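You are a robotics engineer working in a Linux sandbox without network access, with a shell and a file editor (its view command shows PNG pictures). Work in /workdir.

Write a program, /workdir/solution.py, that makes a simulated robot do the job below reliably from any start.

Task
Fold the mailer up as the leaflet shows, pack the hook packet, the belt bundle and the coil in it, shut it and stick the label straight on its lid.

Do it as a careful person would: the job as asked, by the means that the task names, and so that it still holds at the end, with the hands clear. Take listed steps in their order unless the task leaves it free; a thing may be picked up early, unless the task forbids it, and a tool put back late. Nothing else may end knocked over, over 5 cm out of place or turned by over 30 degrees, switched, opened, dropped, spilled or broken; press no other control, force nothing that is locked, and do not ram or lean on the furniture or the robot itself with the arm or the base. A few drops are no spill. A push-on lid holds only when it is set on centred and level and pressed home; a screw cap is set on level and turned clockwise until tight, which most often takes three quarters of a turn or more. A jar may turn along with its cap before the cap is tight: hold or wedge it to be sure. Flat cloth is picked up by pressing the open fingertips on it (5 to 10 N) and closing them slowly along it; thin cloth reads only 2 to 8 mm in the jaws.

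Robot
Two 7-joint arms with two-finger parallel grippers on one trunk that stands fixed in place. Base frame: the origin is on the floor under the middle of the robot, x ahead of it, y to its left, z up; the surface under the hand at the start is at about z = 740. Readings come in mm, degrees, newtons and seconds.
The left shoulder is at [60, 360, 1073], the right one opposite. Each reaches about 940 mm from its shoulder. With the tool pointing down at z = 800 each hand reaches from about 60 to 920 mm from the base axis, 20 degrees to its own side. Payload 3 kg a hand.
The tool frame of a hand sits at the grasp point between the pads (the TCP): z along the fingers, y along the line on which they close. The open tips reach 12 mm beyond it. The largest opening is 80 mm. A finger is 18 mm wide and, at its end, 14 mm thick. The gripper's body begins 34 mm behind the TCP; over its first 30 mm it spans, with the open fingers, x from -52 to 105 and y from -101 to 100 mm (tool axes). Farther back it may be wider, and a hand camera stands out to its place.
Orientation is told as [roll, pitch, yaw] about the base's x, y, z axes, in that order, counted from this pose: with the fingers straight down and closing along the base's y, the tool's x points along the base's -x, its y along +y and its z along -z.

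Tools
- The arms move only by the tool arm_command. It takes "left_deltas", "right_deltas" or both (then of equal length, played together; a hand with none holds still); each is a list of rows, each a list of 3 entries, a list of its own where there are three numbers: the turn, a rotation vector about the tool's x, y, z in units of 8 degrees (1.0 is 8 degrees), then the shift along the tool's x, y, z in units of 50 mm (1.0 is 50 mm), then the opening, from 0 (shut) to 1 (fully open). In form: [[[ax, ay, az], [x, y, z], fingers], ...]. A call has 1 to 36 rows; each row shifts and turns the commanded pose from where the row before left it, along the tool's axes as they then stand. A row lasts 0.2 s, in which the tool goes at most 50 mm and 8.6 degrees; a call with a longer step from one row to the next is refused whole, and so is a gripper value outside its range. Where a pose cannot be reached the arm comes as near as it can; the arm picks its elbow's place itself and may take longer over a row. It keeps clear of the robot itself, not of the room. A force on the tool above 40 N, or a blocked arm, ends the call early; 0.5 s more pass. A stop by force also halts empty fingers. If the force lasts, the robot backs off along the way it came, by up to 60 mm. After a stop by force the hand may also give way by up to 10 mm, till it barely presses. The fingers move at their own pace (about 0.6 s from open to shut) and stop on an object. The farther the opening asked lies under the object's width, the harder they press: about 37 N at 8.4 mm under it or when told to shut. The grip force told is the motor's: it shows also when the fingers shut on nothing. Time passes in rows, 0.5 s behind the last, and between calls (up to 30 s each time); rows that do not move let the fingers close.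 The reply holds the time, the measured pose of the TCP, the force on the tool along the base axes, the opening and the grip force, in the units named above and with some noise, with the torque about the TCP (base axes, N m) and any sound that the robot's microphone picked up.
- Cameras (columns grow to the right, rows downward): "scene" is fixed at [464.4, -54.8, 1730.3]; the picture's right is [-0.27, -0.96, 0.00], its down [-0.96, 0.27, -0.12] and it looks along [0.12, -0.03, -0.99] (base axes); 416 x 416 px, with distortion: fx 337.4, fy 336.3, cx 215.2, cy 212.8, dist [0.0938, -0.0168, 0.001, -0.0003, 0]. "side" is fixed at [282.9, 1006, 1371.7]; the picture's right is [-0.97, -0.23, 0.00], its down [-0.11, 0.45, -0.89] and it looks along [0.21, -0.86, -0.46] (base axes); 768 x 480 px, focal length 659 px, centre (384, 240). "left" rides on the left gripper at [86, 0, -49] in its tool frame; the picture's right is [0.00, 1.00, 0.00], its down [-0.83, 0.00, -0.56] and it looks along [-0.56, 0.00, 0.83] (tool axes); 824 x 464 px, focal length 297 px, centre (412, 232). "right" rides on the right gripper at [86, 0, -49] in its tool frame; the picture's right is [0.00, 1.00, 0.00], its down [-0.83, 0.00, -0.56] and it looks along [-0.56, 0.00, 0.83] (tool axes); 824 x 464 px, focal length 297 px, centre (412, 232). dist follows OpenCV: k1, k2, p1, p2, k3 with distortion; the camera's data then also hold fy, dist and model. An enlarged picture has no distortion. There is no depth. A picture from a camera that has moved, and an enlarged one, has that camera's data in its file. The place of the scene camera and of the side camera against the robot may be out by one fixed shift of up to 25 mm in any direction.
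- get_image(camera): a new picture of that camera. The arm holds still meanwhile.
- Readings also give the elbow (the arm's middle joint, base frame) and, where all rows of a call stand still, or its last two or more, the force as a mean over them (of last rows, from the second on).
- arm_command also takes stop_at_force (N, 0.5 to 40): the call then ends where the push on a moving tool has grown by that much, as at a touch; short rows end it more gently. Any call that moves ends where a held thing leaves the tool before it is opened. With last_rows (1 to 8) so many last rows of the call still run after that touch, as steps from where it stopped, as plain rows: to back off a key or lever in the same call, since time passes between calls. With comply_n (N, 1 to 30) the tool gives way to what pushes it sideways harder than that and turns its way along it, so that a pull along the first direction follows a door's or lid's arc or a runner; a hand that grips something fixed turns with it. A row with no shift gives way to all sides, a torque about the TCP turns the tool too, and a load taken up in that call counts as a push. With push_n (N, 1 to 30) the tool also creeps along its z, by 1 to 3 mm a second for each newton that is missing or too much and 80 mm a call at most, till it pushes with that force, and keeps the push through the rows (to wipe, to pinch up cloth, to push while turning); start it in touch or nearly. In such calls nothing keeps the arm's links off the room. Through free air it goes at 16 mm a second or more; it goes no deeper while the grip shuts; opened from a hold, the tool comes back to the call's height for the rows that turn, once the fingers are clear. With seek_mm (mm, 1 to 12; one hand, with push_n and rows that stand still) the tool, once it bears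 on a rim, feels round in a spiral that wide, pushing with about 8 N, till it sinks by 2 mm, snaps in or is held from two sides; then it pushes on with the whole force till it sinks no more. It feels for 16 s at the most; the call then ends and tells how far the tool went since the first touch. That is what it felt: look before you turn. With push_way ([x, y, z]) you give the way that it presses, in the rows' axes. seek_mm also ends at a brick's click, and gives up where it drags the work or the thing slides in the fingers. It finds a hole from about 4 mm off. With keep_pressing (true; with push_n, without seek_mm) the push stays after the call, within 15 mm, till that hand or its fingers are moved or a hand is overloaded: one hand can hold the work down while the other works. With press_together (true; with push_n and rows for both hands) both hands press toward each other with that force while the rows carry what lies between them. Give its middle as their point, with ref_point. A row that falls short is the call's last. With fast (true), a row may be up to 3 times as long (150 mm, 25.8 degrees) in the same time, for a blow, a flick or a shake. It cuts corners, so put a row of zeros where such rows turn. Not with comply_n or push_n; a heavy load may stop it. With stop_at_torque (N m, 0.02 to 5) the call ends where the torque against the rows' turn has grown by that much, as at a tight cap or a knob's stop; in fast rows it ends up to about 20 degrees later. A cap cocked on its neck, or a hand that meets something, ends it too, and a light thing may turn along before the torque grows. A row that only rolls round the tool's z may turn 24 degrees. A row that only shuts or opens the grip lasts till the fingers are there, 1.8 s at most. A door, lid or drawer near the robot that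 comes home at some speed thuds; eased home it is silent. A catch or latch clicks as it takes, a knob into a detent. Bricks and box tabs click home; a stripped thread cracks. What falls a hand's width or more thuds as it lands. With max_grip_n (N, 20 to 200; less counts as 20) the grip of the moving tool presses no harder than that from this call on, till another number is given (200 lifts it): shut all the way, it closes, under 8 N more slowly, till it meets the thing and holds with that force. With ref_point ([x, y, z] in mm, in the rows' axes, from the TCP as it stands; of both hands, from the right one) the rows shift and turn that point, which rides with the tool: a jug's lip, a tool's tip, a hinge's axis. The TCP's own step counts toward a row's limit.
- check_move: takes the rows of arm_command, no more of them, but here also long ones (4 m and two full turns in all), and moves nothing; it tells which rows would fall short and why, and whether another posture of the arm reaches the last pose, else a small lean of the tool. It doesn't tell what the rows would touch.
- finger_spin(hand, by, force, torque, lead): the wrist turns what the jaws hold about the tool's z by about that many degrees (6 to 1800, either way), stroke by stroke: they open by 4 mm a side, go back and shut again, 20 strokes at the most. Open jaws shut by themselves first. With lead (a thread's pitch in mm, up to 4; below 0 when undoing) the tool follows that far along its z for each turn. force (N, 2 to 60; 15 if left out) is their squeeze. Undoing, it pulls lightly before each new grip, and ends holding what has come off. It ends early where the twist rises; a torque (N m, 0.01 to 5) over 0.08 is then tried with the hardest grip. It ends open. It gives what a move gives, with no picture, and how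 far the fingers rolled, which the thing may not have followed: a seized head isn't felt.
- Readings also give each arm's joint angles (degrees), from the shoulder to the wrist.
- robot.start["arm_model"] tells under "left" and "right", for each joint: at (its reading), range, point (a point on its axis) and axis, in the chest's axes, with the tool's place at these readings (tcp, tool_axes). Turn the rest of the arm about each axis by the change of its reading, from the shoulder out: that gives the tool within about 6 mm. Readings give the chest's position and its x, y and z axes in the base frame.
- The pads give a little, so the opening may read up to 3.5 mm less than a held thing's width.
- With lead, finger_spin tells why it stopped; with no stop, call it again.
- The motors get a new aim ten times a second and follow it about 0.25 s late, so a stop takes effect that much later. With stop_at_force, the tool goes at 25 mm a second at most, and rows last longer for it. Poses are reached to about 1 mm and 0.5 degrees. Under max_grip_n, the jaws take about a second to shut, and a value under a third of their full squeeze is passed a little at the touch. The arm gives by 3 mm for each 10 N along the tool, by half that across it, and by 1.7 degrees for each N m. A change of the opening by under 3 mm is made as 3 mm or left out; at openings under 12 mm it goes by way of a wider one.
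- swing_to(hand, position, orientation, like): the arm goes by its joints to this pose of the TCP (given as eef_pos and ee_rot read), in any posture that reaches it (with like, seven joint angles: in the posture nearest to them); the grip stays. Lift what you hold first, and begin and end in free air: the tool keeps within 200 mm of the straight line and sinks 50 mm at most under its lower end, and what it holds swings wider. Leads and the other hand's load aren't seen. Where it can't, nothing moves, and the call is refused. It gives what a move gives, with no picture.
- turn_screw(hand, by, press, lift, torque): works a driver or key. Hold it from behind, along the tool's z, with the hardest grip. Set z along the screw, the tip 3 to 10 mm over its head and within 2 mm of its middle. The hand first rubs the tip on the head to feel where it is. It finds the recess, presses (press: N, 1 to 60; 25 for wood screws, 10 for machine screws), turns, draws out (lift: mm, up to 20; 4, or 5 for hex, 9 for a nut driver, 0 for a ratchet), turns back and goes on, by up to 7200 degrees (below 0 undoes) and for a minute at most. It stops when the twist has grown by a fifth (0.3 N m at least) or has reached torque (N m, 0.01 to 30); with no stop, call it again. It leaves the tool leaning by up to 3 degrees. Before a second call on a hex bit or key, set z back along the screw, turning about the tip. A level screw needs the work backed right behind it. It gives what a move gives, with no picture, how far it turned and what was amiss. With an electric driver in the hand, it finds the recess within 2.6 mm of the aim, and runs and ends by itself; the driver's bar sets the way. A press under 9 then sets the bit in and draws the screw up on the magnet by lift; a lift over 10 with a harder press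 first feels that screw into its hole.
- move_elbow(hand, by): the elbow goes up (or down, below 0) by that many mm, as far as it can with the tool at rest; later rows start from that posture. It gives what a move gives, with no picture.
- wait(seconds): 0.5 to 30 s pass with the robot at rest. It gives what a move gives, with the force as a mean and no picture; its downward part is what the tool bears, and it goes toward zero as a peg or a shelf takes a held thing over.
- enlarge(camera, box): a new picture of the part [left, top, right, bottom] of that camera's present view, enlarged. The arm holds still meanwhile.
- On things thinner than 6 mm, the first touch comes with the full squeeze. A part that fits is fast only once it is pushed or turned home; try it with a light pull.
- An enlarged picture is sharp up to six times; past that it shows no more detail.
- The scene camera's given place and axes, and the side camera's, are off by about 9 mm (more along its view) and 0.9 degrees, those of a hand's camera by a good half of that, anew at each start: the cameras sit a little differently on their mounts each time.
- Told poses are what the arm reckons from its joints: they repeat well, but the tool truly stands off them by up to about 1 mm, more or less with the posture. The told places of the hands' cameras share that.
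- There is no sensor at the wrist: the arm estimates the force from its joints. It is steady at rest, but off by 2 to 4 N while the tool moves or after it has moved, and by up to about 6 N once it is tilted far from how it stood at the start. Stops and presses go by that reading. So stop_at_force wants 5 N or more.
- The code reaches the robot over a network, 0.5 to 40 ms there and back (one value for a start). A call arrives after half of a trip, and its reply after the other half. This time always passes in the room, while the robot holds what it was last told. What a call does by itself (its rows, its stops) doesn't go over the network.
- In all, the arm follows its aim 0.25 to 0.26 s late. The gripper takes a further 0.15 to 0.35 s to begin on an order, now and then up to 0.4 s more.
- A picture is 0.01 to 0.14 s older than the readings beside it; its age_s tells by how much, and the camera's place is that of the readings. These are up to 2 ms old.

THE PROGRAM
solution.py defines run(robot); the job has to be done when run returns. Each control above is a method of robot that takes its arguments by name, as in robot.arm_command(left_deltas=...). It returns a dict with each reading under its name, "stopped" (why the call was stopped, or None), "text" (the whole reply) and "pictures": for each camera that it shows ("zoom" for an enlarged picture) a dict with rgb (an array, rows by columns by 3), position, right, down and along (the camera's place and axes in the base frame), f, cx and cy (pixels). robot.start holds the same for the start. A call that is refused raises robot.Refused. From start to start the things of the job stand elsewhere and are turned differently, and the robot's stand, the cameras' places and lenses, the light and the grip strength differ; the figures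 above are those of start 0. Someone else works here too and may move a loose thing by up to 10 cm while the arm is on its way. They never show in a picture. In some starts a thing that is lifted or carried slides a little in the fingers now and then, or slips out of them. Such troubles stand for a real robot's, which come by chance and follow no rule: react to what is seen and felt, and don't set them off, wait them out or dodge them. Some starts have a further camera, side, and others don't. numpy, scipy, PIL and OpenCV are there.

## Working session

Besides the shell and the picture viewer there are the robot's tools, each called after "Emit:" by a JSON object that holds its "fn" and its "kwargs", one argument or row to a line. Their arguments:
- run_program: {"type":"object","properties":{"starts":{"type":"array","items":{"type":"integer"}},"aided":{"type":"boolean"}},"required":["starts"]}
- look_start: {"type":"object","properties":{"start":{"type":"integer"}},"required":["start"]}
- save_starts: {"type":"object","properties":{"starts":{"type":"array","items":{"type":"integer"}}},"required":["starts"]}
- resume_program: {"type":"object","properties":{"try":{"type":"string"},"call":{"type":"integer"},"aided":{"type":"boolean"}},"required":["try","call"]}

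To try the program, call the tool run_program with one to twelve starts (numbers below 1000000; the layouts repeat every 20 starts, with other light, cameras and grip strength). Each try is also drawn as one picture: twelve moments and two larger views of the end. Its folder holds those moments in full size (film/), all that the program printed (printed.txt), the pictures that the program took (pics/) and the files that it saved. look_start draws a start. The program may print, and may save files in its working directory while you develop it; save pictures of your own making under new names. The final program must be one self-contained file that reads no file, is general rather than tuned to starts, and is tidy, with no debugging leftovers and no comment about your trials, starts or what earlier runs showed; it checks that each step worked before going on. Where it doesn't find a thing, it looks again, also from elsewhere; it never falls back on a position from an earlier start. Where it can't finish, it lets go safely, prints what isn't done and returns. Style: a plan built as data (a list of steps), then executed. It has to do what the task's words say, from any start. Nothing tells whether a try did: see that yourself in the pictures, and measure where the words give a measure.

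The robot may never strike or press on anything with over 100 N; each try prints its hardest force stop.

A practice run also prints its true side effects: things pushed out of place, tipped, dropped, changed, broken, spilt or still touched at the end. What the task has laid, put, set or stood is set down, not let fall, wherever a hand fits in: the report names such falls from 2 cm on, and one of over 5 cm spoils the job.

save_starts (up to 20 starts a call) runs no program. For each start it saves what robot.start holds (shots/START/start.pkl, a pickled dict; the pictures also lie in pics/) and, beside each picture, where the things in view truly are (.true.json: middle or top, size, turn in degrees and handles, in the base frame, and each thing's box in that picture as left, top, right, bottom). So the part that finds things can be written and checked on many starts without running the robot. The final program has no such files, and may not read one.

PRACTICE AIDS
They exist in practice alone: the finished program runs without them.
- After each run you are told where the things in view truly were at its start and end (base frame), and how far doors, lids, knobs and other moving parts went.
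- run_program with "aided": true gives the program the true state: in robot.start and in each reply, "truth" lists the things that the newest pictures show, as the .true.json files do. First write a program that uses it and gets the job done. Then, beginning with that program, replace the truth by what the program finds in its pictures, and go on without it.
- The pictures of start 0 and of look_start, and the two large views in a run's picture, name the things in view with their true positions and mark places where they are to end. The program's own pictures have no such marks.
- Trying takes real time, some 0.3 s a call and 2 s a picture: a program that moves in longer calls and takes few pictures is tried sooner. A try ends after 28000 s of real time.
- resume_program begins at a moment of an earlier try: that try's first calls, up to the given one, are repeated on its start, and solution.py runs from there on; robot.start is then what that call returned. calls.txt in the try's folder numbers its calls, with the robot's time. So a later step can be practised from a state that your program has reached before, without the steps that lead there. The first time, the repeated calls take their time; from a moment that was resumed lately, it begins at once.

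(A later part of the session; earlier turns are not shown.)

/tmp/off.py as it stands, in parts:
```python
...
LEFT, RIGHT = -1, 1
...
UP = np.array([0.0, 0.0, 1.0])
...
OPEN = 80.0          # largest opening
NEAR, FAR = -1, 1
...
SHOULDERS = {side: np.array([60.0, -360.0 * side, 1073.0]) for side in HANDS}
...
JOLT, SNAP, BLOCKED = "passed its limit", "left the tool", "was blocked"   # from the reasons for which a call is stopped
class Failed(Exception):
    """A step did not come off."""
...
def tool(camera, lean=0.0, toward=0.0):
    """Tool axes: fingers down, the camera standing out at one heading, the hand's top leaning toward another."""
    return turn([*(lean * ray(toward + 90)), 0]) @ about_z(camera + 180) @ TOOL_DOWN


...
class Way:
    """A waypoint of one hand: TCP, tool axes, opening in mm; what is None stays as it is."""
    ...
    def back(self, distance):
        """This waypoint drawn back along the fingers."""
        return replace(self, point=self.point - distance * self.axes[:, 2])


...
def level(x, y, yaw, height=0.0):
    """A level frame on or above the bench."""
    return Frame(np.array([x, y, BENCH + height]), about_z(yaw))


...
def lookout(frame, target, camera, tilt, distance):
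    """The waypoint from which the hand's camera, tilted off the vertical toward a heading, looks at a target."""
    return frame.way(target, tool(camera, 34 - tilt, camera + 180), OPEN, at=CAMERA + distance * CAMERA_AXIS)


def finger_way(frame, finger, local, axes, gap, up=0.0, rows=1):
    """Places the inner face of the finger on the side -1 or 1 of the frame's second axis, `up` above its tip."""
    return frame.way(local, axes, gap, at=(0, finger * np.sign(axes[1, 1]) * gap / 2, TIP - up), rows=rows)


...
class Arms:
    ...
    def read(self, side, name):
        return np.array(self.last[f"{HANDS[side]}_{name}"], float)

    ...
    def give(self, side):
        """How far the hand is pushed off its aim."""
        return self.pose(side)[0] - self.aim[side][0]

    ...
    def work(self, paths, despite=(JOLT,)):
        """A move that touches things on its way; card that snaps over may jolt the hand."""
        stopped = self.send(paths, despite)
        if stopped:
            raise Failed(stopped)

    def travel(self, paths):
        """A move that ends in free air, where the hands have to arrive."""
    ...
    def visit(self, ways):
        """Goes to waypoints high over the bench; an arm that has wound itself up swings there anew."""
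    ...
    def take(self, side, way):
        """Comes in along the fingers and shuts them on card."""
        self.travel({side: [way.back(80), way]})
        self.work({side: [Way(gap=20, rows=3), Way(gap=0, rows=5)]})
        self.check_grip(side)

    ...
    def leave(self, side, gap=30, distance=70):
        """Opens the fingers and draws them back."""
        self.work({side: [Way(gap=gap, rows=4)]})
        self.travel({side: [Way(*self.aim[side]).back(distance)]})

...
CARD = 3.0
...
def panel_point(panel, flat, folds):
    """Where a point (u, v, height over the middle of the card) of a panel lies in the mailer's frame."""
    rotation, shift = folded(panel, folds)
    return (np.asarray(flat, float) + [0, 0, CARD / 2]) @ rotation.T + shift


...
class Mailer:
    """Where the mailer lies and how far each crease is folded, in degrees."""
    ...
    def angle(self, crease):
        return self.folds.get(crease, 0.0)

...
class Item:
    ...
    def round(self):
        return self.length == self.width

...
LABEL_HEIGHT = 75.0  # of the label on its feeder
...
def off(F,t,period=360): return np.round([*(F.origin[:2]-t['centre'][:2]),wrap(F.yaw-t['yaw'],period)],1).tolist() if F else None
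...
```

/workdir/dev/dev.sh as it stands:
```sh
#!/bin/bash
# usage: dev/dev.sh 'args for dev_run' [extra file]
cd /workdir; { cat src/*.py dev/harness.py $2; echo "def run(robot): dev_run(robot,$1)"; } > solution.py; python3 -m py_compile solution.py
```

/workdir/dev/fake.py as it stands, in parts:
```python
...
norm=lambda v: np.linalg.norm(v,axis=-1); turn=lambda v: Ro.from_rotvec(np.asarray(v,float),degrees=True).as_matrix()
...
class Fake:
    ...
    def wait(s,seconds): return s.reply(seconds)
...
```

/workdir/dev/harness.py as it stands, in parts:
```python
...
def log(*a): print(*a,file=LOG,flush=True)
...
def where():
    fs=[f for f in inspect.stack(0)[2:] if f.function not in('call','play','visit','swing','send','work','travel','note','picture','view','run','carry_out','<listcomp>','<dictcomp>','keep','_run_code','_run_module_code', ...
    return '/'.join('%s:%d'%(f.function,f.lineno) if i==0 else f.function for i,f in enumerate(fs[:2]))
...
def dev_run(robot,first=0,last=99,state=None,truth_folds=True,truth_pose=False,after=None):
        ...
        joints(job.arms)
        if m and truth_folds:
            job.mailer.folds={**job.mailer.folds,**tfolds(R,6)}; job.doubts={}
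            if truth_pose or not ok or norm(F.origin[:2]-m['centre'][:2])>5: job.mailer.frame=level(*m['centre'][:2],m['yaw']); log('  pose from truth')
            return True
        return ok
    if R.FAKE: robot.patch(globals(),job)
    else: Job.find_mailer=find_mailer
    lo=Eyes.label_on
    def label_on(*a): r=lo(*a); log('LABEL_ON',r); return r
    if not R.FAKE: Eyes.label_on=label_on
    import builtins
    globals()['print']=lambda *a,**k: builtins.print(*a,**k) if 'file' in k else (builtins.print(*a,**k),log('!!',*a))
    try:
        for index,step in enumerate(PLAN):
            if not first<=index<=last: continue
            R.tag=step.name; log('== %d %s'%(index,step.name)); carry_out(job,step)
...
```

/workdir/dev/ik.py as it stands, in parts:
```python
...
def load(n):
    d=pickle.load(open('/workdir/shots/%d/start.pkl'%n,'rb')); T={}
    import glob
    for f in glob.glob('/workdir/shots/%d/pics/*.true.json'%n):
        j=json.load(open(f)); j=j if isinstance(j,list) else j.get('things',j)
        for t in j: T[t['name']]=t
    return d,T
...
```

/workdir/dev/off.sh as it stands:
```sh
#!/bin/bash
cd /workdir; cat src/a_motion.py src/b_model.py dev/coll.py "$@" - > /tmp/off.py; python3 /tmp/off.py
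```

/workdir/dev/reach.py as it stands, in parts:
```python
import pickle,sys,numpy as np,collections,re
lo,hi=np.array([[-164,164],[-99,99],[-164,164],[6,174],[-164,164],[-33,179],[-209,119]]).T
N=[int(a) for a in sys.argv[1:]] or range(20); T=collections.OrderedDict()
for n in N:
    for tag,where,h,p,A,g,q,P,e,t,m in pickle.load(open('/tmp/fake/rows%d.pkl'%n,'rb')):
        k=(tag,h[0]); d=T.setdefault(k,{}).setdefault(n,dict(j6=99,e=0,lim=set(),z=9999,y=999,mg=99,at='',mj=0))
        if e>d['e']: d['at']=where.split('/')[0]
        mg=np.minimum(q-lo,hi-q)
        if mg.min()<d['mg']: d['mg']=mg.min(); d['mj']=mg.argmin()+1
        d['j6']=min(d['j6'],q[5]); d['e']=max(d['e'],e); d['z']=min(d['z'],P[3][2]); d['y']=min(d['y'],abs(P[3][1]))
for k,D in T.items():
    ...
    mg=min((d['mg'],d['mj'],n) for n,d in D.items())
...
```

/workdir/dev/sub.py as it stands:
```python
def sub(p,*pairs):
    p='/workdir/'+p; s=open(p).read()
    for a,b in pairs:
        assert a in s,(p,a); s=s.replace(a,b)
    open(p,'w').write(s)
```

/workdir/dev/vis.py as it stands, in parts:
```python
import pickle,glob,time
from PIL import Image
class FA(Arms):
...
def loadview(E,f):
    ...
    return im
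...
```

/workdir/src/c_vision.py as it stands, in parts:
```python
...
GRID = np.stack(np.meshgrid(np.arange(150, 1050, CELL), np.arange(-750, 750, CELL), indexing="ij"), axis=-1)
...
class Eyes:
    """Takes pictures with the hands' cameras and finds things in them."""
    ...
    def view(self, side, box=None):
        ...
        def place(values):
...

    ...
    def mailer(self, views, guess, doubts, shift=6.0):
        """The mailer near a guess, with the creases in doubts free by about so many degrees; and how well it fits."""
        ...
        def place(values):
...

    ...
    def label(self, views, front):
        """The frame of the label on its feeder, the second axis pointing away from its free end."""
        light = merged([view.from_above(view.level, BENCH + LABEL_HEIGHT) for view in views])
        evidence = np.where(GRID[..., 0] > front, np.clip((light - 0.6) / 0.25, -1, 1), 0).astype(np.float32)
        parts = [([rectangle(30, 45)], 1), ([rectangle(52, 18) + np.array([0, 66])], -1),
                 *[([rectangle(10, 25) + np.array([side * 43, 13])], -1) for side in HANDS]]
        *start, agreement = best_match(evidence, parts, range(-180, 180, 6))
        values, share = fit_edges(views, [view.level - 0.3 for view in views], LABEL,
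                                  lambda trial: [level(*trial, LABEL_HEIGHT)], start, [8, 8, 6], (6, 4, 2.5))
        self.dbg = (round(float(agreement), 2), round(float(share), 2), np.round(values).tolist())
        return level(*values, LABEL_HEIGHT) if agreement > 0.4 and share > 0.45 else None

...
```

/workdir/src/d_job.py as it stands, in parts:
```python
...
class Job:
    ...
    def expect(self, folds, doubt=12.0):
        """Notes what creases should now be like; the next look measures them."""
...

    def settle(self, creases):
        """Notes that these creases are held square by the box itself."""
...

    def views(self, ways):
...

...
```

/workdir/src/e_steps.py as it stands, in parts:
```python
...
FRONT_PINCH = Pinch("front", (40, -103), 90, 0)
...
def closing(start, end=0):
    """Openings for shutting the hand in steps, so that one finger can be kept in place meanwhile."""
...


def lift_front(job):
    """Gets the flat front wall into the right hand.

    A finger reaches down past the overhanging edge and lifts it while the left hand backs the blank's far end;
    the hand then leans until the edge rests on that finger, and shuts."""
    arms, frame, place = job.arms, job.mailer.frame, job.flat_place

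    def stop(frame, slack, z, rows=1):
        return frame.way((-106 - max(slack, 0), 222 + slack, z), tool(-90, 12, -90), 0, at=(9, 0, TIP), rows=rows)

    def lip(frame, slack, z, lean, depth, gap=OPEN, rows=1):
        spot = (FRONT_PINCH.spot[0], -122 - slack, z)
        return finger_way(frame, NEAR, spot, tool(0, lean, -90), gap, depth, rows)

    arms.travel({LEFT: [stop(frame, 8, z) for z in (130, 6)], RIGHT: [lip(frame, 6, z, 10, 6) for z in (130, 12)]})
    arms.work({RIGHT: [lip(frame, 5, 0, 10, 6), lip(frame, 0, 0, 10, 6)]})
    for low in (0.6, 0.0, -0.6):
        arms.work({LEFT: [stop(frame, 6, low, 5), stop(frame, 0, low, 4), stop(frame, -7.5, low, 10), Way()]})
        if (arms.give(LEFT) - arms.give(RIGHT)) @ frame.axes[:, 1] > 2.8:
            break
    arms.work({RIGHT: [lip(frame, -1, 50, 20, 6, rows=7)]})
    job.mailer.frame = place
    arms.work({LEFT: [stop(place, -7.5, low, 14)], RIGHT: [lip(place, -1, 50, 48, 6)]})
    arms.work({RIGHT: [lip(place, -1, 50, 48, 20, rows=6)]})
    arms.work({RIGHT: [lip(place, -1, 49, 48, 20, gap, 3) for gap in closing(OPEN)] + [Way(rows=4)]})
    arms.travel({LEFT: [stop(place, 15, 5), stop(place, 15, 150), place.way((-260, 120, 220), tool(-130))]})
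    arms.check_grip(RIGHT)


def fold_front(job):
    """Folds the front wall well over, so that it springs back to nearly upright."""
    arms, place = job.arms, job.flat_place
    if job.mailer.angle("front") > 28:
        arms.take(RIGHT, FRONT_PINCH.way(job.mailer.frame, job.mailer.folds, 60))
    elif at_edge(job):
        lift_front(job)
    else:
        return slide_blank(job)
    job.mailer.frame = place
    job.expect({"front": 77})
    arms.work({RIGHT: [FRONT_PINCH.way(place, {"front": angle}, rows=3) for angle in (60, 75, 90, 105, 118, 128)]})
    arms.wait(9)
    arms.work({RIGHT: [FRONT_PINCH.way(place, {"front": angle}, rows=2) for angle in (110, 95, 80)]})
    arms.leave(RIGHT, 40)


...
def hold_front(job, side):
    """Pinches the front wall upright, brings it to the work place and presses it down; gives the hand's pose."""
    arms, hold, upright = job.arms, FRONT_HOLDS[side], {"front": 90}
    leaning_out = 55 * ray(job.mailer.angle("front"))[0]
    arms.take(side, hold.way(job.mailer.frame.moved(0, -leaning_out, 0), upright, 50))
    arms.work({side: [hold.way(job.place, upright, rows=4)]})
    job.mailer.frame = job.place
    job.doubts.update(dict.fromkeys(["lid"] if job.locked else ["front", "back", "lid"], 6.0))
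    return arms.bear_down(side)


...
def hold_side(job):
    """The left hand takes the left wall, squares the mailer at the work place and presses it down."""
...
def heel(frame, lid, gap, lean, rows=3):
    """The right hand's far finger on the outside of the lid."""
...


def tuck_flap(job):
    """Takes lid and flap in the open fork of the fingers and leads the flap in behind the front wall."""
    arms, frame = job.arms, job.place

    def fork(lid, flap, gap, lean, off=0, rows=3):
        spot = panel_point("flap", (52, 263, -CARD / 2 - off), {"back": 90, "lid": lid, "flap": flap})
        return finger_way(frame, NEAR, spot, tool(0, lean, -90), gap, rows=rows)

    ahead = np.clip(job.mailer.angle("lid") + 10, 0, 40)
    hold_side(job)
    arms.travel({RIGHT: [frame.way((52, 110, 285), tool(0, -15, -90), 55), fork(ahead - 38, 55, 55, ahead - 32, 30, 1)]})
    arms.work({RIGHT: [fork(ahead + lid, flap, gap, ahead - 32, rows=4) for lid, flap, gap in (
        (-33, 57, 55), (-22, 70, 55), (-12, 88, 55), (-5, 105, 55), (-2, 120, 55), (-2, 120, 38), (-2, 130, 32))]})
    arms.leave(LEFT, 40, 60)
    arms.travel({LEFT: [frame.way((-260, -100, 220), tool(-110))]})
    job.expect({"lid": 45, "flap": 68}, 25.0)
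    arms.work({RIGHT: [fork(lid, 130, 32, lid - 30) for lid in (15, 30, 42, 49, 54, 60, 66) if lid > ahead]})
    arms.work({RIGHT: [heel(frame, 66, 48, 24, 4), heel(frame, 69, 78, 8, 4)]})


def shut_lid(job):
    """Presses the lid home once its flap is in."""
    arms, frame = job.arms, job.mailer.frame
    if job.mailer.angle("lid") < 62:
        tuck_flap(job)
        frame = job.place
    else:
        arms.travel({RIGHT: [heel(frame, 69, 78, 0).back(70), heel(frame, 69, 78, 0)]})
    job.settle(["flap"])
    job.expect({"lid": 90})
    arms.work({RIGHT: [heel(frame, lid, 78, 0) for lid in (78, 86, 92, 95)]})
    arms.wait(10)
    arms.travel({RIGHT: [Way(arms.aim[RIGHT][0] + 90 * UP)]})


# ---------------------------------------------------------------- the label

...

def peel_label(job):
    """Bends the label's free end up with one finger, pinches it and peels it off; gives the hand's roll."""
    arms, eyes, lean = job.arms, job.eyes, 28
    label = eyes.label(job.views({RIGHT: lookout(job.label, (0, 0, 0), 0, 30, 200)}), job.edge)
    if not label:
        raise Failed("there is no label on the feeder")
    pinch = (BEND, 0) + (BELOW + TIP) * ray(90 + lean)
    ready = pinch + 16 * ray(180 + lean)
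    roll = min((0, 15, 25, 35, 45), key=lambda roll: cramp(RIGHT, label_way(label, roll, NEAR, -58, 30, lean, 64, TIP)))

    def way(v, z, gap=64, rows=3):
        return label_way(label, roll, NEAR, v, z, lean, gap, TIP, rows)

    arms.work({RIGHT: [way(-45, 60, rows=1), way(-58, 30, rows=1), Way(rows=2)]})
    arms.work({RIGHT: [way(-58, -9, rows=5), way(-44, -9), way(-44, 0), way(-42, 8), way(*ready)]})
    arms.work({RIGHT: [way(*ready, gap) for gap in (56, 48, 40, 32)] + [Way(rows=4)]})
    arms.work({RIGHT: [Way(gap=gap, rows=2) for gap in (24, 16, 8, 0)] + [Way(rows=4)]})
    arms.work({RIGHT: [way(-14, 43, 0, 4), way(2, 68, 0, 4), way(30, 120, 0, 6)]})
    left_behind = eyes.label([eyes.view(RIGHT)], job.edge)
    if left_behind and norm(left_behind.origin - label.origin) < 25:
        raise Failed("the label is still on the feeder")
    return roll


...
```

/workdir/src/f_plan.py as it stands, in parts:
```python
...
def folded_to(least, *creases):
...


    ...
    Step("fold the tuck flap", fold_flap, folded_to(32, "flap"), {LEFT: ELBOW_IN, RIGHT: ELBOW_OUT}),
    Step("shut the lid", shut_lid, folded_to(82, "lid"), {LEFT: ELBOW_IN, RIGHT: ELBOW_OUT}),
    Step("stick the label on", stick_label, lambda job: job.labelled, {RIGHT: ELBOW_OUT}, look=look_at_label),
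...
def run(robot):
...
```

```bash
cd /workdir && cat > /tmp/lid_all.py <<'E'
import sys,glob,os
from multiprocessing import Pool
def one(run):
    E=Eyes(FA()); fs=sorted(glob.glob(run+'/v/*.pkl'))[-24:]; D=[(f,pickle.load(open(f,'rb'))) for f in fs]
    D=[(f,d) for f,d in D if d['tag']=='shut the lid' and d['state']['folds']['lid']==90][:2]
    if len(D)<2: return run
    st=D[0][1]['state']; E.mount,E.cast=st['mount'],st['cast']
    V=[loadview(E,f) for f,d in D]; g=Mailer(level(*st['frame'][:2],st['frame'][3]),st['folds']); T=V[0].truth
    s='%s true %.0f/%.0f'%(run[5:],T['mailer lid']['now'],T['mailer tuck flap']['now'])
    for doubts in ({'lid':30.},{'lid':30.,'flap':15.}):
        m,sh=E.mailer(V,g,doubts); s+=' | %.0f/%.0f %.2f'%(m.angle('lid'),m.angle('flap'),sh)
    return s
if __name__=='__main__':
    cv2.setNumThreads(1)
    with Pool(2) as p:
        for s in p.imap(one,sorted(glob.glob('runs/08[03]_*'))): print(s,flush=True)
E
time dev/off.sh src/c_vision.py dev/vis.py /tmp/lid_all.py < /dev/null 2>&1 | cut -c1-200
```

```text
080_start21 true 92/88 | 90/90 0.89 | 90/90 0.89
080_start22 true 92/88 | 90/90 0.85 | 83/76 0.90
080_start23 true 54/51 | 56/90 0.66 | 56/50 0.97
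runs/080_start24
080_start31 true 92/88 | 84/90 0.90 | 85/76 0.93
080_start32 true 92/88 | 90/90 0.93 | 90/90 0.93
080_start34 true 92/88 | 90/90 0.87 | 90/90 0.87
080_start36 true 92/88 | 90/90 0.84 | 90/90 0.84
083_start23 true 25/62 | 48/90 0.15 | 26/60 0.68
083_start25 true 54/50 | 56/90 0.66 | 56/48 0.95
083_start26 true 91/88 | 86/90 0.92 | 86/75 0.95
083_start30 true 91/88 | 90/90 0.89 | 90/90 0.89
083_start37 true 91/88 | 90/90 0.84 | 90/90 0.84
083_start38 true 92/88 | 80/90 0.80 | 84/78 0.92
runs/083_start39
083_start40 true 54/61 | 56/90 0.70 | 56/60 0.96
083_start44 true 91/88 | 86/90 0.96 | 86/90 0.96
083_start47 true 23/62 | 24/90 0.65 | 24/62 0.86
083_start48 true 54/62 | 56/90 0.69 | 55/61 0.95
runs/083_start53
real	0m39.522s
user	1m11.223s
sys	0m1.680s
```

```bash
cd /workdir && python3 - <<'E'
exec(open('/workdir/dev/sub.py').read())
sub('src/c_vision.py',
('''        self.dbg = (round(float(agreement), 2), round(float(share), 2), np.round(values).tolist())
''',''),
('''        evidence = np.where(GRID[..., 0] > front, np.clip((light - 0.6) / 0.25, -1, 1), 0).astype(np.float32)
''','''        in_reach = (GRID[..., 0] > front) & (norm(GRID - SHOULDERS[RIGHT][:2]) < 790)
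        evidence = np.where(in_reach, np.clip((light - 0.6) / 0.25, -1, 1), 0).astype(np.float32)
'''))
s=open('src/e_steps.py').read()
a=s.index('def tuck_flap(job):'); b=s.index('# ---------------------------------------------------------------- the label')
s=s[:a]+'''def fork(frame, lid, flap, gap, off=0, rows=3):
    """The right hand astride the fold between lid and flap, its near finger on the flap."""
    spot = panel_point("flap", (52, 263, -CARD / 2 - off), {"back": 90, "lid": lid, "flap": flap})
    return finger_way(frame, NEAR, spot, tool(0, max(lid, 0) - 31, -90), gap, rows=rows)


def catch_flap(job):
    """Bends the flap down with one finger until the other can close in behind the lid; gives the lid's angle."""
    arms, way = job.arms, partial(fork, job.place)
    lid, flap = job.mailer.angle("lid"), job.mailer.angle("flap")
    ahead = min(lid + 20, max(lid, 6))
    caught = np.clip(ahead, 0, 14)
    hold_side(job)
    job.expect({"flap": 70}, 15.0)
    arms.travel({RIGHT: [job.place.way((52, 100, 285), tool(0, -15, -90), 55), way(lid, flap, 55, 30, 1)]})
    arms.work({RIGHT: [way(*place, rows=4) for place in (
        (lid, flap, 55, 6), (ahead, flap + 15, 55), ((ahead + caught) / 2, 97, 55), (caught, 112, 55),
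        (caught, 122, 55), (caught, 122, 38), (caught, 128, 33))]}, (JOLT, SNAP))
    if norm(arms.give(RIGHT)) > 5.5:
        raise Failed("the flap has jammed between the fingers")
    arms.leave(LEFT, 40, 60)
    return caught


def tuck_flap(job):
    """Leads the flap in behind the front wall, then rolls the hand over onto the lid and lets the flap go."""
    arms, frame = job.arms, job.place
    caught = catch_flap(job)
    arms.travel({LEFT: [frame.way((-260, -100, 220), tool(-110))]})
    arms.visit({LEFT: lookout(frame, (0, -70, 60), 180, 45, 400)})
    job.expect({"lid": 40}, 25.0)
    arms.work({RIGHT: [fork(frame, lid, 128, 33) for lid in (caught + 10, 32, 42, 49, 54, 59, 63)]}, (JOLT, SNAP))
    arms.work({RIGHT: [heel(frame, *place) for place in (
        (64, 33, 26), (65, 38, 19), (66, 45, 12), (68, 55, 6), (70, 66, 2), (72, 78, 0))]}, (JOLT, SNAP))
    tucked = Mailer(frame, {**job.mailer.folds, "lid": 71, "flap": 102})
    if job.eyes.mailer([job.eyes.view(LEFT)], tucked, {"flap": 15.0})[0].angle("flap") < 86:
        raise Failed("the flap has come down outside the front wall")


def shut_lid(job):
    """Presses the lid home once its flap is in."""
    arms, frame = job.arms, job.mailer.frame
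    if job.mailer.angle("lid") < 62:
        tuck_flap(job)
        frame = job.place
    else:
        arms.travel({RIGHT: [heel(frame, 69, 78, 0).back(70), heel(frame, 69, 78, 0)]})
    job.expect({"lid": 90}, 30.0)
    job.expect({"flap": 90}, 15.0)
    arms.work({RIGHT: [heel(frame, lid, 78, 0) for lid in (78, 86, 92, 95)]})
    arms.wait(10)
    arms.travel({RIGHT: [Way(arms.aim[RIGHT][0] + 90 * UP)]})


'''+s[b:]
open('src/e_steps.py','w').write(s)
sub('src/e_steps.py',
('''[lip(place, -1, 49, 48, 20, gap, 3) for gap in closing(OPEN)]''','''[lip(place, -1, 58, 48, 20, gap, 3) for gap in closing(OPEN)]'''),
('''        arms.take(RIGHT, FRONT_PINCH.way(job.mailer.frame, job.mailer.folds, 60))''',
 '''        arms.take(RIGHT, FRONT_PINCH.way(job.mailer.frame, {"front": max(job.mailer.angle("front"), 48)}, 58))'''),
('''def peel_label(job):
    """Bends the label's free end up with one finger, pinches it and peels it off; gives the hand's roll."""
    arms, eyes, lean = job.arms, job.eyes, 28
    label = eyes.label(job.views({RIGHT: lookout(job.label, (0, 0, 0), 0, 30, 200)}), job.edge)
    if not label:
        raise Failed("there is no label on the feeder")
''','''def find_label(job):
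    """The label's frame as seen from close by; if it is not where it was, it is sought from farther off."""
    around = level(*job.label.origin[:2], 0, LABEL_HEIGHT)
    far_off = [lookout(around, (0, 0, 0), camera, 20, 340) for camera in (-90, 180, -10)]
    way = close = None
    for _ in range(6):
        close = way is None
        seen = job.eyes.label(job.views({RIGHT: way or lookout(job.label, (0, 0, 0), 0, 30, 200)}), job.edge)
        if seen and close and norm(seen.origin - job.label.origin) < 25:
            return seen
        if not (seen or far_off):
            break
        job.label, way = (seen, None) if seen else (job.label, far_off.pop(0))
    raise Failed("there is no label on the feeder")


def peel_label(job):
    """Bends the label's free end up with one finger, pinches it and peels it off; gives the hand's roll."""
    arms, eyes, label, lean = job.arms, job.eyes, find_label(job), 28
'''),
('''    job.mailer.frame = job.place
    job.doubts["lid"] = 10.0''','''    job.mailer.frame = job.place
    job.doubts["lid"] = 10.0'''),
('''    arms, frame = job.arms, job.mailer.frame
    arms.visit({LEFT: lookout(frame, (0, 0, 45), 180, 58, 560)})''','''    arms, frame = job.arms, job.mailer.frame
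    job.settle(["lid", "flap"])
    arms.visit({LEFT: lookout(frame, (0, 0, 45), 180, 58, 560)})'''))
sub('src/f_plan.py',('folded_to(82, "lid")','folded_to(78, "lid")'))
E
python3 - <<'E'
import sys; sys.path.insert(0,'/workdir')
exec(open('/workdir/dev/sub.py').read())
import os; os.chdir('/workdir')
s=open('src/e_steps.py').read()
a=s.index('def find_label(job):'); b=s.index('def peel_label(job):')
s=s[:a]+'''def find_label(job):
    """The label's frame as seen from close by; if it is not where it was, it is sought from farther off."""
    def seen_from(way):
        return job.eyes.label(job.views({RIGHT: way}), job.edge)

    for _ in range(3):
        before, seen = job.label, seen_from(lookout(job.label, (0, 0, 0), 0, 30, 200))
        if seen and norm(seen.origin - before.origin) < 25:
            return seen
        around = level(*before.origin[:2], 0, LABEL_HEIGHT)
        for camera in (-90, 180, -10):
            seen = seen or seen_from(lookout(around, (0, 0, 0), camera, 20, 340))
        if not seen:
            break
        job.label = seen
    raise Failed("there is no label on the feeder")


'''+s[b:]
open('src/e_steps.py','w').write(s)
sub('dev/harness.py',('''    lo=Eyes.label_on''','''    em=Eyes.mailer
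    def mailer_(e,views,guess,doubts,*a):
        r=em(e,views,guess,doubts,*a)
        if list(doubts)==['flap'] and len(views)==1: log('FLAPCHECK %.0f share %.2f'%(r[0].angle('flap'),r[1]))
        return r
    if not R.FAKE: Eyes.mailer=mailer_
    lo=Eyes.label_on'''))
E
cat dev/fake.py | head -70; cat dev/fakeall.sh
```

```text
"""kinematic stand-in: python3 dev/fake.py [start] runs solution.py without the simulator"""
import pickle,sys,runpy,os,glob,json,numpy as np
from scipy.spatial.transform import Rotation as Ro
D=np.diag([-1.,1,-1])
norm=lambda v: np.linalg.norm(v,axis=-1); turn=lambda v: Ro.from_rotvec(np.asarray(v,float),degrees=True).as_matrix()
exec(open('/workdir/dev/emu.py').read())
class Fake:
    FAKE=True
    class Refused(Exception): pass
    def __init__(s,n):
        s.n=n; s.start=pickle.load(open('/workdir/shots/%d/start.pkl'%n,'rb')); s.s={k:v for k,v in s.start.items() if k not in('pictures','arm_model')}; s.rows=[]; s.new=[]; s.T={}
        s.arm={h:Arm(h,s.start['arm_model'],s.start['chest position']) for h in('left','right')}; s.q={h:np.radians(s.start[h+'_joint angles']) for h in s.arm}
        for f in glob.glob('/workdir/shots/%d/pics/*.true.json'%n):
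            j=json.load(open(f)); s.T.update({t['name']:t for t in (j if isinstance(j,list) else j.get('things',j))})
    def mark(s,where,tag):
        j=s.job; m=j.mailer
        s.rows+=[(tag,where,*r,m and (m.frame.origin.copy(),m.frame.yaw,dict(m.folds))) for r in s.new]; s.new=[]
    def patch(s,G,job):
        s.job=job; E=job.eyes; lv=lambda n,h=0: G['level'](*s.T[n]['centre'][:2],s.T[n]['yaw'],h)
        edge=EDGE[s.n]; E.view=lambda *a: None; E.blank=lambda v: G['Mailer'](lv('mailer')); E.calibrate=lambda v,b: b
        E.mailer=lambda v,g,d,*a: (g,1.0); E.front_edge=lambda v: edge; E.back_limit=lambda v,b: BACK[s.n]; E.label=lambda v,f: None if s.s['right_width']<1 else lv('label',75); E.contents=lambda v,b: {i for i in G['ITEMS'] if i in job.packed or abs(b.local(job.items[i].origin)[0]+240)<1}; E.label_on=lambda v,l: (0,0,0)
        g=G['GRID']; E.bare=lambda v: (g[...,0]>edge)&(g[...,1]<LEFTEDGE[s.n])
        E.item=lambda v,i: job.items.get(i) or lv(i.name)
        G['check_item']=lambda *a: None; job.arms.check_grip=lambda s: None; job.arms.bear_down=lambda side,give=0: G['Way'](*job.arms.aim[side])
    def reply(s,dt): s.s['time']+=dt; return dict(s.s,text='heard: click, click',stopped=None)
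    def pose(s,h): return np.array(s.s[h+'_eef_pos'],float),Ro.from_euler('xyz',s.s[h+'_ee_rot'],degrees=True).as_matrix()@D
    def arm_command(s,**k):
        for h in('left','right'):
            rows=k.get(h+'_deltas')
            if not rows: continue
            assert len(rows)<=36; p,A=s.pose(h); n=len(rows)
            for r,t,g in rows:
                assert np.linalg.norm(t)<=1.0001 and np.linalg.norm(r)<=8.6/8,(r,t)
                p=p+A@np.array(t)*50; A=A@Ro.from_rotvec(np.array(r)*8,degrees=True).as_matrix(); s.q[h]=s.arm[h].step(s.q[h],p,A,it=4); s.new.append((h,p,A,g*80,np.degrees(s.q[h]),s.arm[h].fk(s.q[h])[2],norm(s.arm[h].err(s.q[h],p,A)[0])*1000,s.s['time']+.2*len(s.new)%(.2*n)))
            s.s[h+'_eef_pos']=p; s.s[h+'_ee_rot']=Ro.from_matrix(A@D).as_euler('xyz',degrees=True); s.s[h+'_width']=g*80; s.s[h+'_joint angles']=np.degrees(s.q[h])
        r=s.reply(n*.2+.5)
        if getattr(s,'low',0):
            s.low=0
            for h in('left','right'): r[h+'_eef_pos']=np.r_[r[h+'_eef_pos'][:2],752.4]
        return r
    def swing_to(s,hand,position,orientation,like=None):
        s.s[hand+'_eef_pos']=position; s.s[hand+'_ee_rot']=orientation; q=np.radians(like); p,A=s.pose(hand); a=s.arm[hand]; p0,A0=a.fk(q)[:2]; r=Ro.from_matrix(A@A0.T).as_rotvec(degrees=True)
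        if abs(r[2])>120:
            q[6]+=np.radians(-np.sign(r[2])*-0); 
        best=None
        for q7 in np.radians([-170,-90,0,90]):
            q=np.radians(like); q[6]=q7; p0,A0=a.fk(q)[:2]; r=Ro.from_matrix(A@A0.T).as_rotvec(degrees=True)
            if norm(r)>130: continue
            for k in np.linspace(.1,1,10): q=a.step(q,p0+k*(p-p0),turn(k*r)@A0,it=2)
            for k in range(25): q=a.step(q,p,A,k=.5,rest=np.radians(like),it=2)
            c=norm(q-np.radians(like))+norm(a.err(q,p,A)[0])*100
            if best is None or c<best[0]: best=(c,q)
        s.q[hand]=best[1]; s.s[hand+'_joint angles']=np.degrees(best[1]); return s.reply(2.6)
    def wait(s,seconds): return s.reply(seconds)
    def check_move(s,**k): return dict(text='ok')
    def get_image(s,camera): return dict(text='',stopped=None,pictures={camera:s.start['pictures'][camera]})
    def enlarge(s,camera,box): return dict(text='',stopped=None,pictures={'zoom':s.start['pictures'][camera]})
EDGE=[321,285,219,280,325,340,250,350,221,290,225,255,330,221,320,335,320,205,375,265]
BACK=[850,780,722,850,845,870,750,850,785,800,770,860,810,770,850,730,860,790,880,850]
LEFTEDGE=[750,750,560,620,700,700,600,690,560,750,600,750,750,660,580,750,620,750,620,600]
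if __name__=='__main__':
    os.makedirs('/tmp/fake',exist_ok=True); os.chdir('/tmp/fake')
    for n in map(int,sys.argv[1:] or [0]):
        f=Fake(n); runpy.run_path('/workdir/solution.py')['run'](f); pickle.dump(f.rows,open('rows%d.pkl'%n,'wb')); print(n,'robot time %.0f'%f.s['time'],'spot',f.job.spot)
cd /workdir; dev/dev.sh ''; (python3 dev/fake.py 0 1 2 3 4 5 6 7 8 9 >/tmp/a.txt 2>&1 & python3 dev/fake.py 10 11 12 13 14 15 16 17 18 19 > /tmp/b.txt 2>&1; wait); cat /tmp/a.txt /tmp/b.txt | grep -v -e "^ok" -e "robot time" -e "^1$"; python3 dev/reach.py
```

```bash
cd /workdir && python3 - <<'E'
exec(open('/workdir/dev/sub.py').read())
sub('src/e_steps.py',
('''    ahead = min(lid + 20, max(lid, 6))
''','''    if lid > 42:
        raise Failed("the lid rests too low for its flap to clear the front wall")
    ahead = min(lid + 20, max(lid, 6))
'''))
E
dev/dev.sh ''; (python3 dev/fake.py 2 4 7 >/tmp/a.txt 2>&1 & python3 dev/fake.py 11 13 16 > /tmp/b.txt 2>&1; wait); cat /tmp/a.txt /tmp/b.txt; python3 dev/reach.py 2 4 7 11 13 16 | tail -8
```

```text
ok to step 16
2 robot time 772 spot (np.int64(460), -10)
ok to step 16
4 robot time 754 spot (np.int64(460), -10)
ok to step 16
7 robot time 802 spot (np.int64(460), -10)
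ok to step 16
11 robot time 769 spot (np.int64(460), 50)
ok to step 16
13 robot time 790 spot (np.int64(460), -10)
ok to step 16
16 robot time 775 spot (np.int64(460), -10)
 right wing in l j6 41(11) med 42 margin 12 j4(11) elbow z1067 y76 
 right wing in r j6 50(2) med 50 margin 33 j4(4) elbow z1309 y312 
 the tuck flap l j6 41(11) med 42 margin 12 j4(11) elbow z1067 y76 
 the tuck flap r j6 51(2) med 51 margin 30 j2(7) elbow z1209 y371 
  shut the lid l j6 41(11) med 42 margin 6 j4(11) elbow z1067 y85 
  shut the lid r j6 52(2) med 52 margin 28 j4(7) elbow z1170 y354 
k the label on l j6 66(2) med 66 margin 23 j3(11) elbow z1364 y213 
k the label on r j6 46(7) med 48 margin 14 j4(16) elbow z1125 y351 
```

```bash
cd /workdir && dev/dev.sh 'truth_folds=False' && wc -l solution.py
```

```text
1856 solution.py
```

Emit:
{"fn": "run_program", "kwargs": {
  "starts": [23,25,39,40,44,47,48,53,29,35,50,57],
  "aided": true
}}

```text
start 23: the program ran to its end; ended at 1017 s after 402 calls; force stops 0; side effects: none; picture: runs/084_start23/film.png
truly, at the start (base frame, mm): mailer middle [570.0, -25.0, 741.0], turned 71.0 degrees; hook packet middle [390.0, 428.0, 748.0], turned 131.0 degrees; mailer inside top [566.0, -24.0, 743.0], turned 71.0 degrees; belt bundle middle [669.0, 289.0, 748.0], turned 164.0 degrees; coil middle [565.0, 273.0, 748.0], turned 50.0 degrees; label middle [572.0, -390.0, 815.0], turned -60.0 degrees; mailer left front ear middle [611.0, -171.0, 741.0], turned to -0.0 degrees (shut 90.0, open 0.0); mailer left outer wall middle [525.0, -155.0, 741.0], turned to -0.0 degrees (shut 90.0, open 0.0); mailer front wall middle [653.0, -54.0, 741.0], turned to 0.0 degrees (shut 90.0, open 0.0); mailer left wall top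 middle [512.0, -191.0, 741.0], turned to 0.0 degrees (shut 90.0, open 0.0); mailer left inner wall middle [500.0, -226.0, 741.0], turned to 0.0 degrees (shut 90.0, open 0.0); mailer right inner wall middle [640.0, 176.0, 741.0], turned to 0.0 degrees (shut 90.0, open 0.0); label feeder middle [605.0, -371.0, 777.0], turned -60.0 degrees; mailer right wall top middle [628.0, 141.0, 741.0], turned to 0.0 degrees (shut 90.0, open 0.0); mailer left back ear middle [447.0, -113.0, 741.0], turned to 0.0 degrees (shut 90.0, open 0.0); mailer right back ear middle [529.0, 121.0, 741.0], turned to 0.0 degrees (shut 90.0, open 0.0)
truly, at the end (base frame, mm): mailer middle [471.0, -15.0, 741.0], turned -92.0 degrees; hook packet middle [469.0, -17.0, 751.0], turned 178.0 degrees; mailer inside top [475.0, -15.0, 743.0], turned -92.0 degrees; belt bundle middle [468.0, -76.0, 751.0], turned -149.0 degrees; coil middle [472.0, 39.0, 751.0], turned 94.0 degrees; label middle [475.0, -36.0, 810.0], turned -91.0 degrees; mailer lid middle [471.0, -15.0, 808.0], turned to 91.5 degrees (shut 90.0, open 0.0); mailer right wall top middle [467.0, -115.0, 811.0], turned to 84.8 degrees (shut 90.0, open 0.0); mailer left wall top middle [474.0, 85.0, 811.0], turned to 86.8 degrees (shut 90.0, open 0.0); mailer right lid wing middle [469.0, -106.0, 783.0], turned to 92.9 degrees (shut 90.0, open 0.0); mailer back wall middle [524.0, -17.0, 776.0], turned to 91.0 degrees (shut 90.0, open 0.0); mailer front wall middle [416.0, -13.0, 776.0], turned to 89.3 degrees (shut 90.0, open 0.0); mailer tuck flap middle [419.0, -13.0, 775.0], turned to 88.1 degrees (shut 90.0, open 0.0); mailer right inner wall middle [467.0, -111.0, 777.0], turned to 94.6 degrees (shut 90.0, open 0.0); mailer right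 outer wall middle [467.0, -118.0, 776.0], turned to 89.6 degrees (shut 90.0, open 0.0); mailer right front ear middle [437.0, -114.0, 775.0], turned to 89.5 degrees (shut 90.0, open 0.0)
truly, parts that move: mailer left front ear turns from 90 (shut) to 0 (open) degrees: -0 at the start, -0.2 to 161.8 on the way, 89.5 at the end; mailer left outer wall turns from 90 (shut) to 0 (open) degrees: -0 at the start, -0.7 to 90.3 on the way, 89.6 at the end; mailer front wall turns from 90 (shut) to 0 (open) degrees: 0 at the start, 0 to 126.3 on the way, 89.3 at the end; mailer left wall top turns from 90 (shut) to 0 (open) degrees: 0 at the start, 0 to 99.2 on the way, 86.8 at the end; mailer left inner wall turns from 90 (shut) to 0 (open) degrees: 0 at the start, 0 to 107.7 on the way, 92.6 at the end; mailer right inner wall turns from 90 (shut) to 0 (open) degrees: 0 at the start, 0 to 103.7 on the way, 94.6 at the end; mailer right wall top turns from 90 (shut) to 0 (open) degrees: 0 at the start, -0.6 to 99.4 on the way, 84.8 at the end; mailer left back ear turns from 90 (shut) to 0 (open) degrees: 0 at the start, -66.4 to 150.7 on the way, 89.5 at the end
ok to step 16

start 25: the program ran to its end; ended at 902 s after 361 calls; force stops 0; side effects: none; picture: runs/084_start25/film.png
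truly, at the start (base frame, mm): mailer middle [474.0, -111.0, 741.0], turned -86.0 degrees; hook packet middle [418.0, 236.0, 748.0], turned -163.0 degrees; mailer inside top [478.0, -111.0, 743.0], turned -86.0 degrees; belt bundle middle [637.0, 129.0, 748.0], turned 68.0 degrees; coil middle [380.0, 138.0, 748.0], turned -50.0 degrees; label middle [549.0, -457.0, 815.0], turned -66.0 degrees; label feeder middle [584.0, -442.0, 777.0], turned -66.0 degrees; mailer right inner wall middle [490.0, -323.0, 741.0], turned to 0.0 degrees (shut 90.0, open 0.0); mailer right wall top middle [487.0, -286.0, 741.0], turned to 0.0 degrees (shut 90.0, open 0.0); mailer right back ear middle [570.0, -228.0, 741.0], turned to 0.0 degrees (shut 90.0, open 0.0); mailer right outer wall middle [484.0, -249.0, 741.0], turned to -0.0 degrees (shut 90.0, open 0.0); mailer right lid wing middle [657.0, -215.0, 741.0], turned to 0.0 degrees (shut 90.0, open 0.0); mailer left inner wall middle [459.0, 102.0, 741.0], turned to 0.0 degrees (shut 90.0, open 0.0); mailer left back ear middle [552.0, 19.0, 741.0], turned to 0.0 degrees (shut 90.0, open 0.0); mailer left wall top middle [461.0, 64.0, 741.0], turned to 0.0 degrees (shut 90.0, open 0.0); mailer left lid wing middle [640.0, 19.0, 741.0], turned to 0.0 degrees (shut 90.0, open 0.0)
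truly, at the end (base frame, mm): mailer middle [455.0, -14.0, 741.0], turned -93.0 degrees; hook packet middle [456.0, -17.0, 751.0], turned 177.0 degrees; mailer inside top [459.0, -14.0, 743.0], turned -93.0 degrees; belt bundle middle [451.0, -75.0, 751.0], turned 111.0 degrees; coil middle [458.0, 41.0, 751.0], turned -9.0 degrees; label middle [453.0, -34.0, 810.0], turned -93.0 degrees; mailer lid middle [455.0, -14.0, 808.0], turned to 91.5 degrees (shut 90.0, open 0.0); mailer right wall top middle [450.0, -114.0, 811.0], turned to 82.9 degrees (shut 90.0, open 0.0); mailer left wall top middle [460.0, 86.0, 811.0], turned to 86.3 degrees (shut 90.0, open 0.0); mailer right lid wing middle [452.0, -105.0, 783.0], turned to 92.0 degrees (shut 90.0, open 0.0); mailer back wall middle [508.0, -17.0, 776.0], turned to 91.0 degrees (shut 90.0, open 0.0); mailer front wall middle [401.0, -11.0, 776.0], turned to 89.3 degrees (shut 90.0, open 0.0); mailer tuck flap middle [404.0, -11.0, 775.0], turned to 88.1 degrees (shut 90.0, open 0.0); mailer right inner wall middle [450.0, -110.0, 777.0], turned to 96.4 degrees (shut 90.0, open 0.0); mailer right outer wall middle [449.0, -118.0, 776.0], turned to 89.6 degrees (shut 90.0, open 0.0); mailer right front ear middle [419.0, -112.0, 775.0], turned to 89.5 degrees (shut 90.0, open 0.0)
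truly, parts that move: mailer right inner wall turns from 90 (shut) to 0 (open) degrees: 0 at the start, 0 to 111.2 on the way, 96.4 at the end; mailer right wall top turns from 90 (shut) to 0 (open) degrees: 0 at the start, -0.6 to 99.4 on the way, 82.9 at the end; mailer right back ear turns from 90 (shut) to 0 (open) degrees: 0 at the start, -66 to 148.3 on the way, 89.5 at the end; mailer right outer wall turns from 90 (shut) to 0 (open) degrees: -0 at the start, -4.8 to 90.4 on the way, 89.6 at the end; mailer right lid wing turns from 90 (shut) to 0 (open) degrees: 0 at the start, 0 to 159.2 on the way, 92 at the end; mailer left inner wall turns from 90 (shut) to 0 (open) degrees: 0 at the start, -0.1 to 104.7 on the way, 93.1 at the end; mailer left back ear turns from 90 (shut) to 0 (open) degrees: 0 at the start, -66 to 150.1 on the way, 89.5 at the end; mailer left wall top turns from 90 (shut) to 0 (open) degrees: 0 at the start, -0.1 to 98.9 on the way, 86.3 at the end
ok to step 16

start 39: the program ran to its end; ended at 967 s after 394 calls; force stops 0; side effects: none; picture: runs/084_start39/film.png
truly, at the start (base frame, mm): mailer middle [523.0, -183.0, 741.0], turned -68.0 degrees; hook packet middle [551.0, 221.0, 748.0], turned -56.0 degrees; mailer inside top [527.0, -182.0, 743.0], turned -68.0 degrees; belt bundle middle [562.0, 104.0, 748.0], turned -146.0 degrees; coil middle [437.0, 148.0, 748.0], turned -70.0 degrees; label middle [535.0, -510.0, 815.0], turned -81.0 degrees; mailer right front ear middle [489.0, -331.0, 741.0], turned to -0.0 degrees (shut 90.0, open 0.0); mailer left inner wall middle [444.0, 15.0, 741.0], turned to 0.0 degrees (shut 90.0, open 0.0); mailer front wall middle [441.0, -216.0, 741.0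], turned to 0.0 degrees (shut 90.0, open 0.0); mailer right outer wall middle [575.0, -311.0, 741.0], turned to -0.0 degrees (shut 90.0, open 0.0); mailer left wall top middle [458.0, -20.0, 741.0], turned to 0.0 degrees (shut 90.0, open 0.0); mailer right wall top middle [589.0, -346.0, 741.0], turned to 0.0 degrees (shut 90.0, open 0.0); mailer left outer wall middle [472.0, -55.0, 741.0], turned to -0.0 degrees (shut 90.0, open 0.0); mailer left back ear middle [558.0, -36.0, 741.0], turned to 0.0 degrees (shut 90.0, open 0.0); mailer right back ear middle [650.0, -265.0, 741.0], turned to 0.0 degrees (shut 90.0, open 0.0); mailer right inner wall middle [603.0, -381.0, 741.0], turned to 0.0 degrees (shut 90.0, open 0.0)
truly, at the end (base frame, mm): mailer middle [448.0, -13.0, 741.0], turned -92.0 degrees; hook packet middle [452.0, -17.0, 751.0], turned -1.0 degrees; mailer inside top [452.0, -13.0, 743.0], turned -92.0 degrees; belt bundle middle [449.0, -71.0, 751.0], turned -102.0 degrees; coil middle [453.0, 41.0, 751.0], turned -28.0 degrees; label middle [552.0, -507.0, 815.0], turned -81.0 degrees; mailer lid middle [449.0, -13.0, 808.0], turned to 91.4 degrees (shut 90.0, open 0.0); mailer right wall top middle [445.0, -113.0, 811.0], turned to 84.3 degrees (shut 90.0, open 0.0); mailer left wall top middle [452.0, 87.0, 811.0], turned to 86.1 degrees (shut 90.0, open 0.0); mailer right lid wing middle [447.0, -103.0, 783.0], turned to 93.4 degrees (shut 90.0, open 0.0); mailer front wall middle [394.0, -11.0, 776.0], turned to 89.3 degrees (shut 90.0, open 0.0); mailer back wall middle [502.0, -15.0, 776.0], turned to 91.1 degrees (shut 90.0, open 0.0); mailer tuck flap middle [397.0, -11.0, 775.0], turned to 88.2 degrees (shut 90.0, open 0.0); mailer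 right inner wall middle [445.0, -109.0, 777.0], turned to 95.1 degrees (shut 90.0, open 0.0); mailer right outer wall middle [445.0, -116.0, 776.0], turned to 89.6 degrees (shut 90.0, open 0.0); mailer right front ear middle [415.0, -112.0, 775.0], turned to 89.5 degrees (shut 90.0, open 0.0)
truly, parts that move: mailer right front ear turns from 90 (shut) to 0 (open) degrees: -0 at the start, -0 to 161.8 on the way, 89.5 at the end; mailer left inner wall turns from 90 (shut) to 0 (open) degrees: 0 at the start, 0 to 108.4 on the way, 93.3 at the end; mailer front wall turns from 90 (shut) to 0 (open) degrees: 0 at the start, 0 to 128.1 on the way, 89.3 at the end; mailer right outer wall turns from 90 (shut) to 0 (open) degrees: -0 at the start, -3.1 to 90.4 on the way, 89.6 at the end; mailer left wall top turns from 90 (shut) to 0 (open) degrees: 0 at the start, 0 to 99.3 on the way, 86.1 at the end; mailer right wall top turns from 90 (shut) to 0 (open) degrees: 0 at the start, -0.7 to 99.4 on the way, 84.3 at the end; mailer left outer wall turns from 90 (shut) to 0 (open) degrees: -0 at the start, -0.9 to 90.4 on the way, 89.6 at the end; mailer left back ear turns from 90 (shut) to 0 (open) degrees: 0 at the start, -68.1 to 147.7 on the way, 89.5 at the end
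Trouble at 'move the loose things aside': the hook packet is not in the fingers
Trouble at 'stick the label on': the label is still on the feeder
Trouble at 'stick the label on': the label is still on the feeder
Trouble at 'stick the label on': the label is still on the feeder
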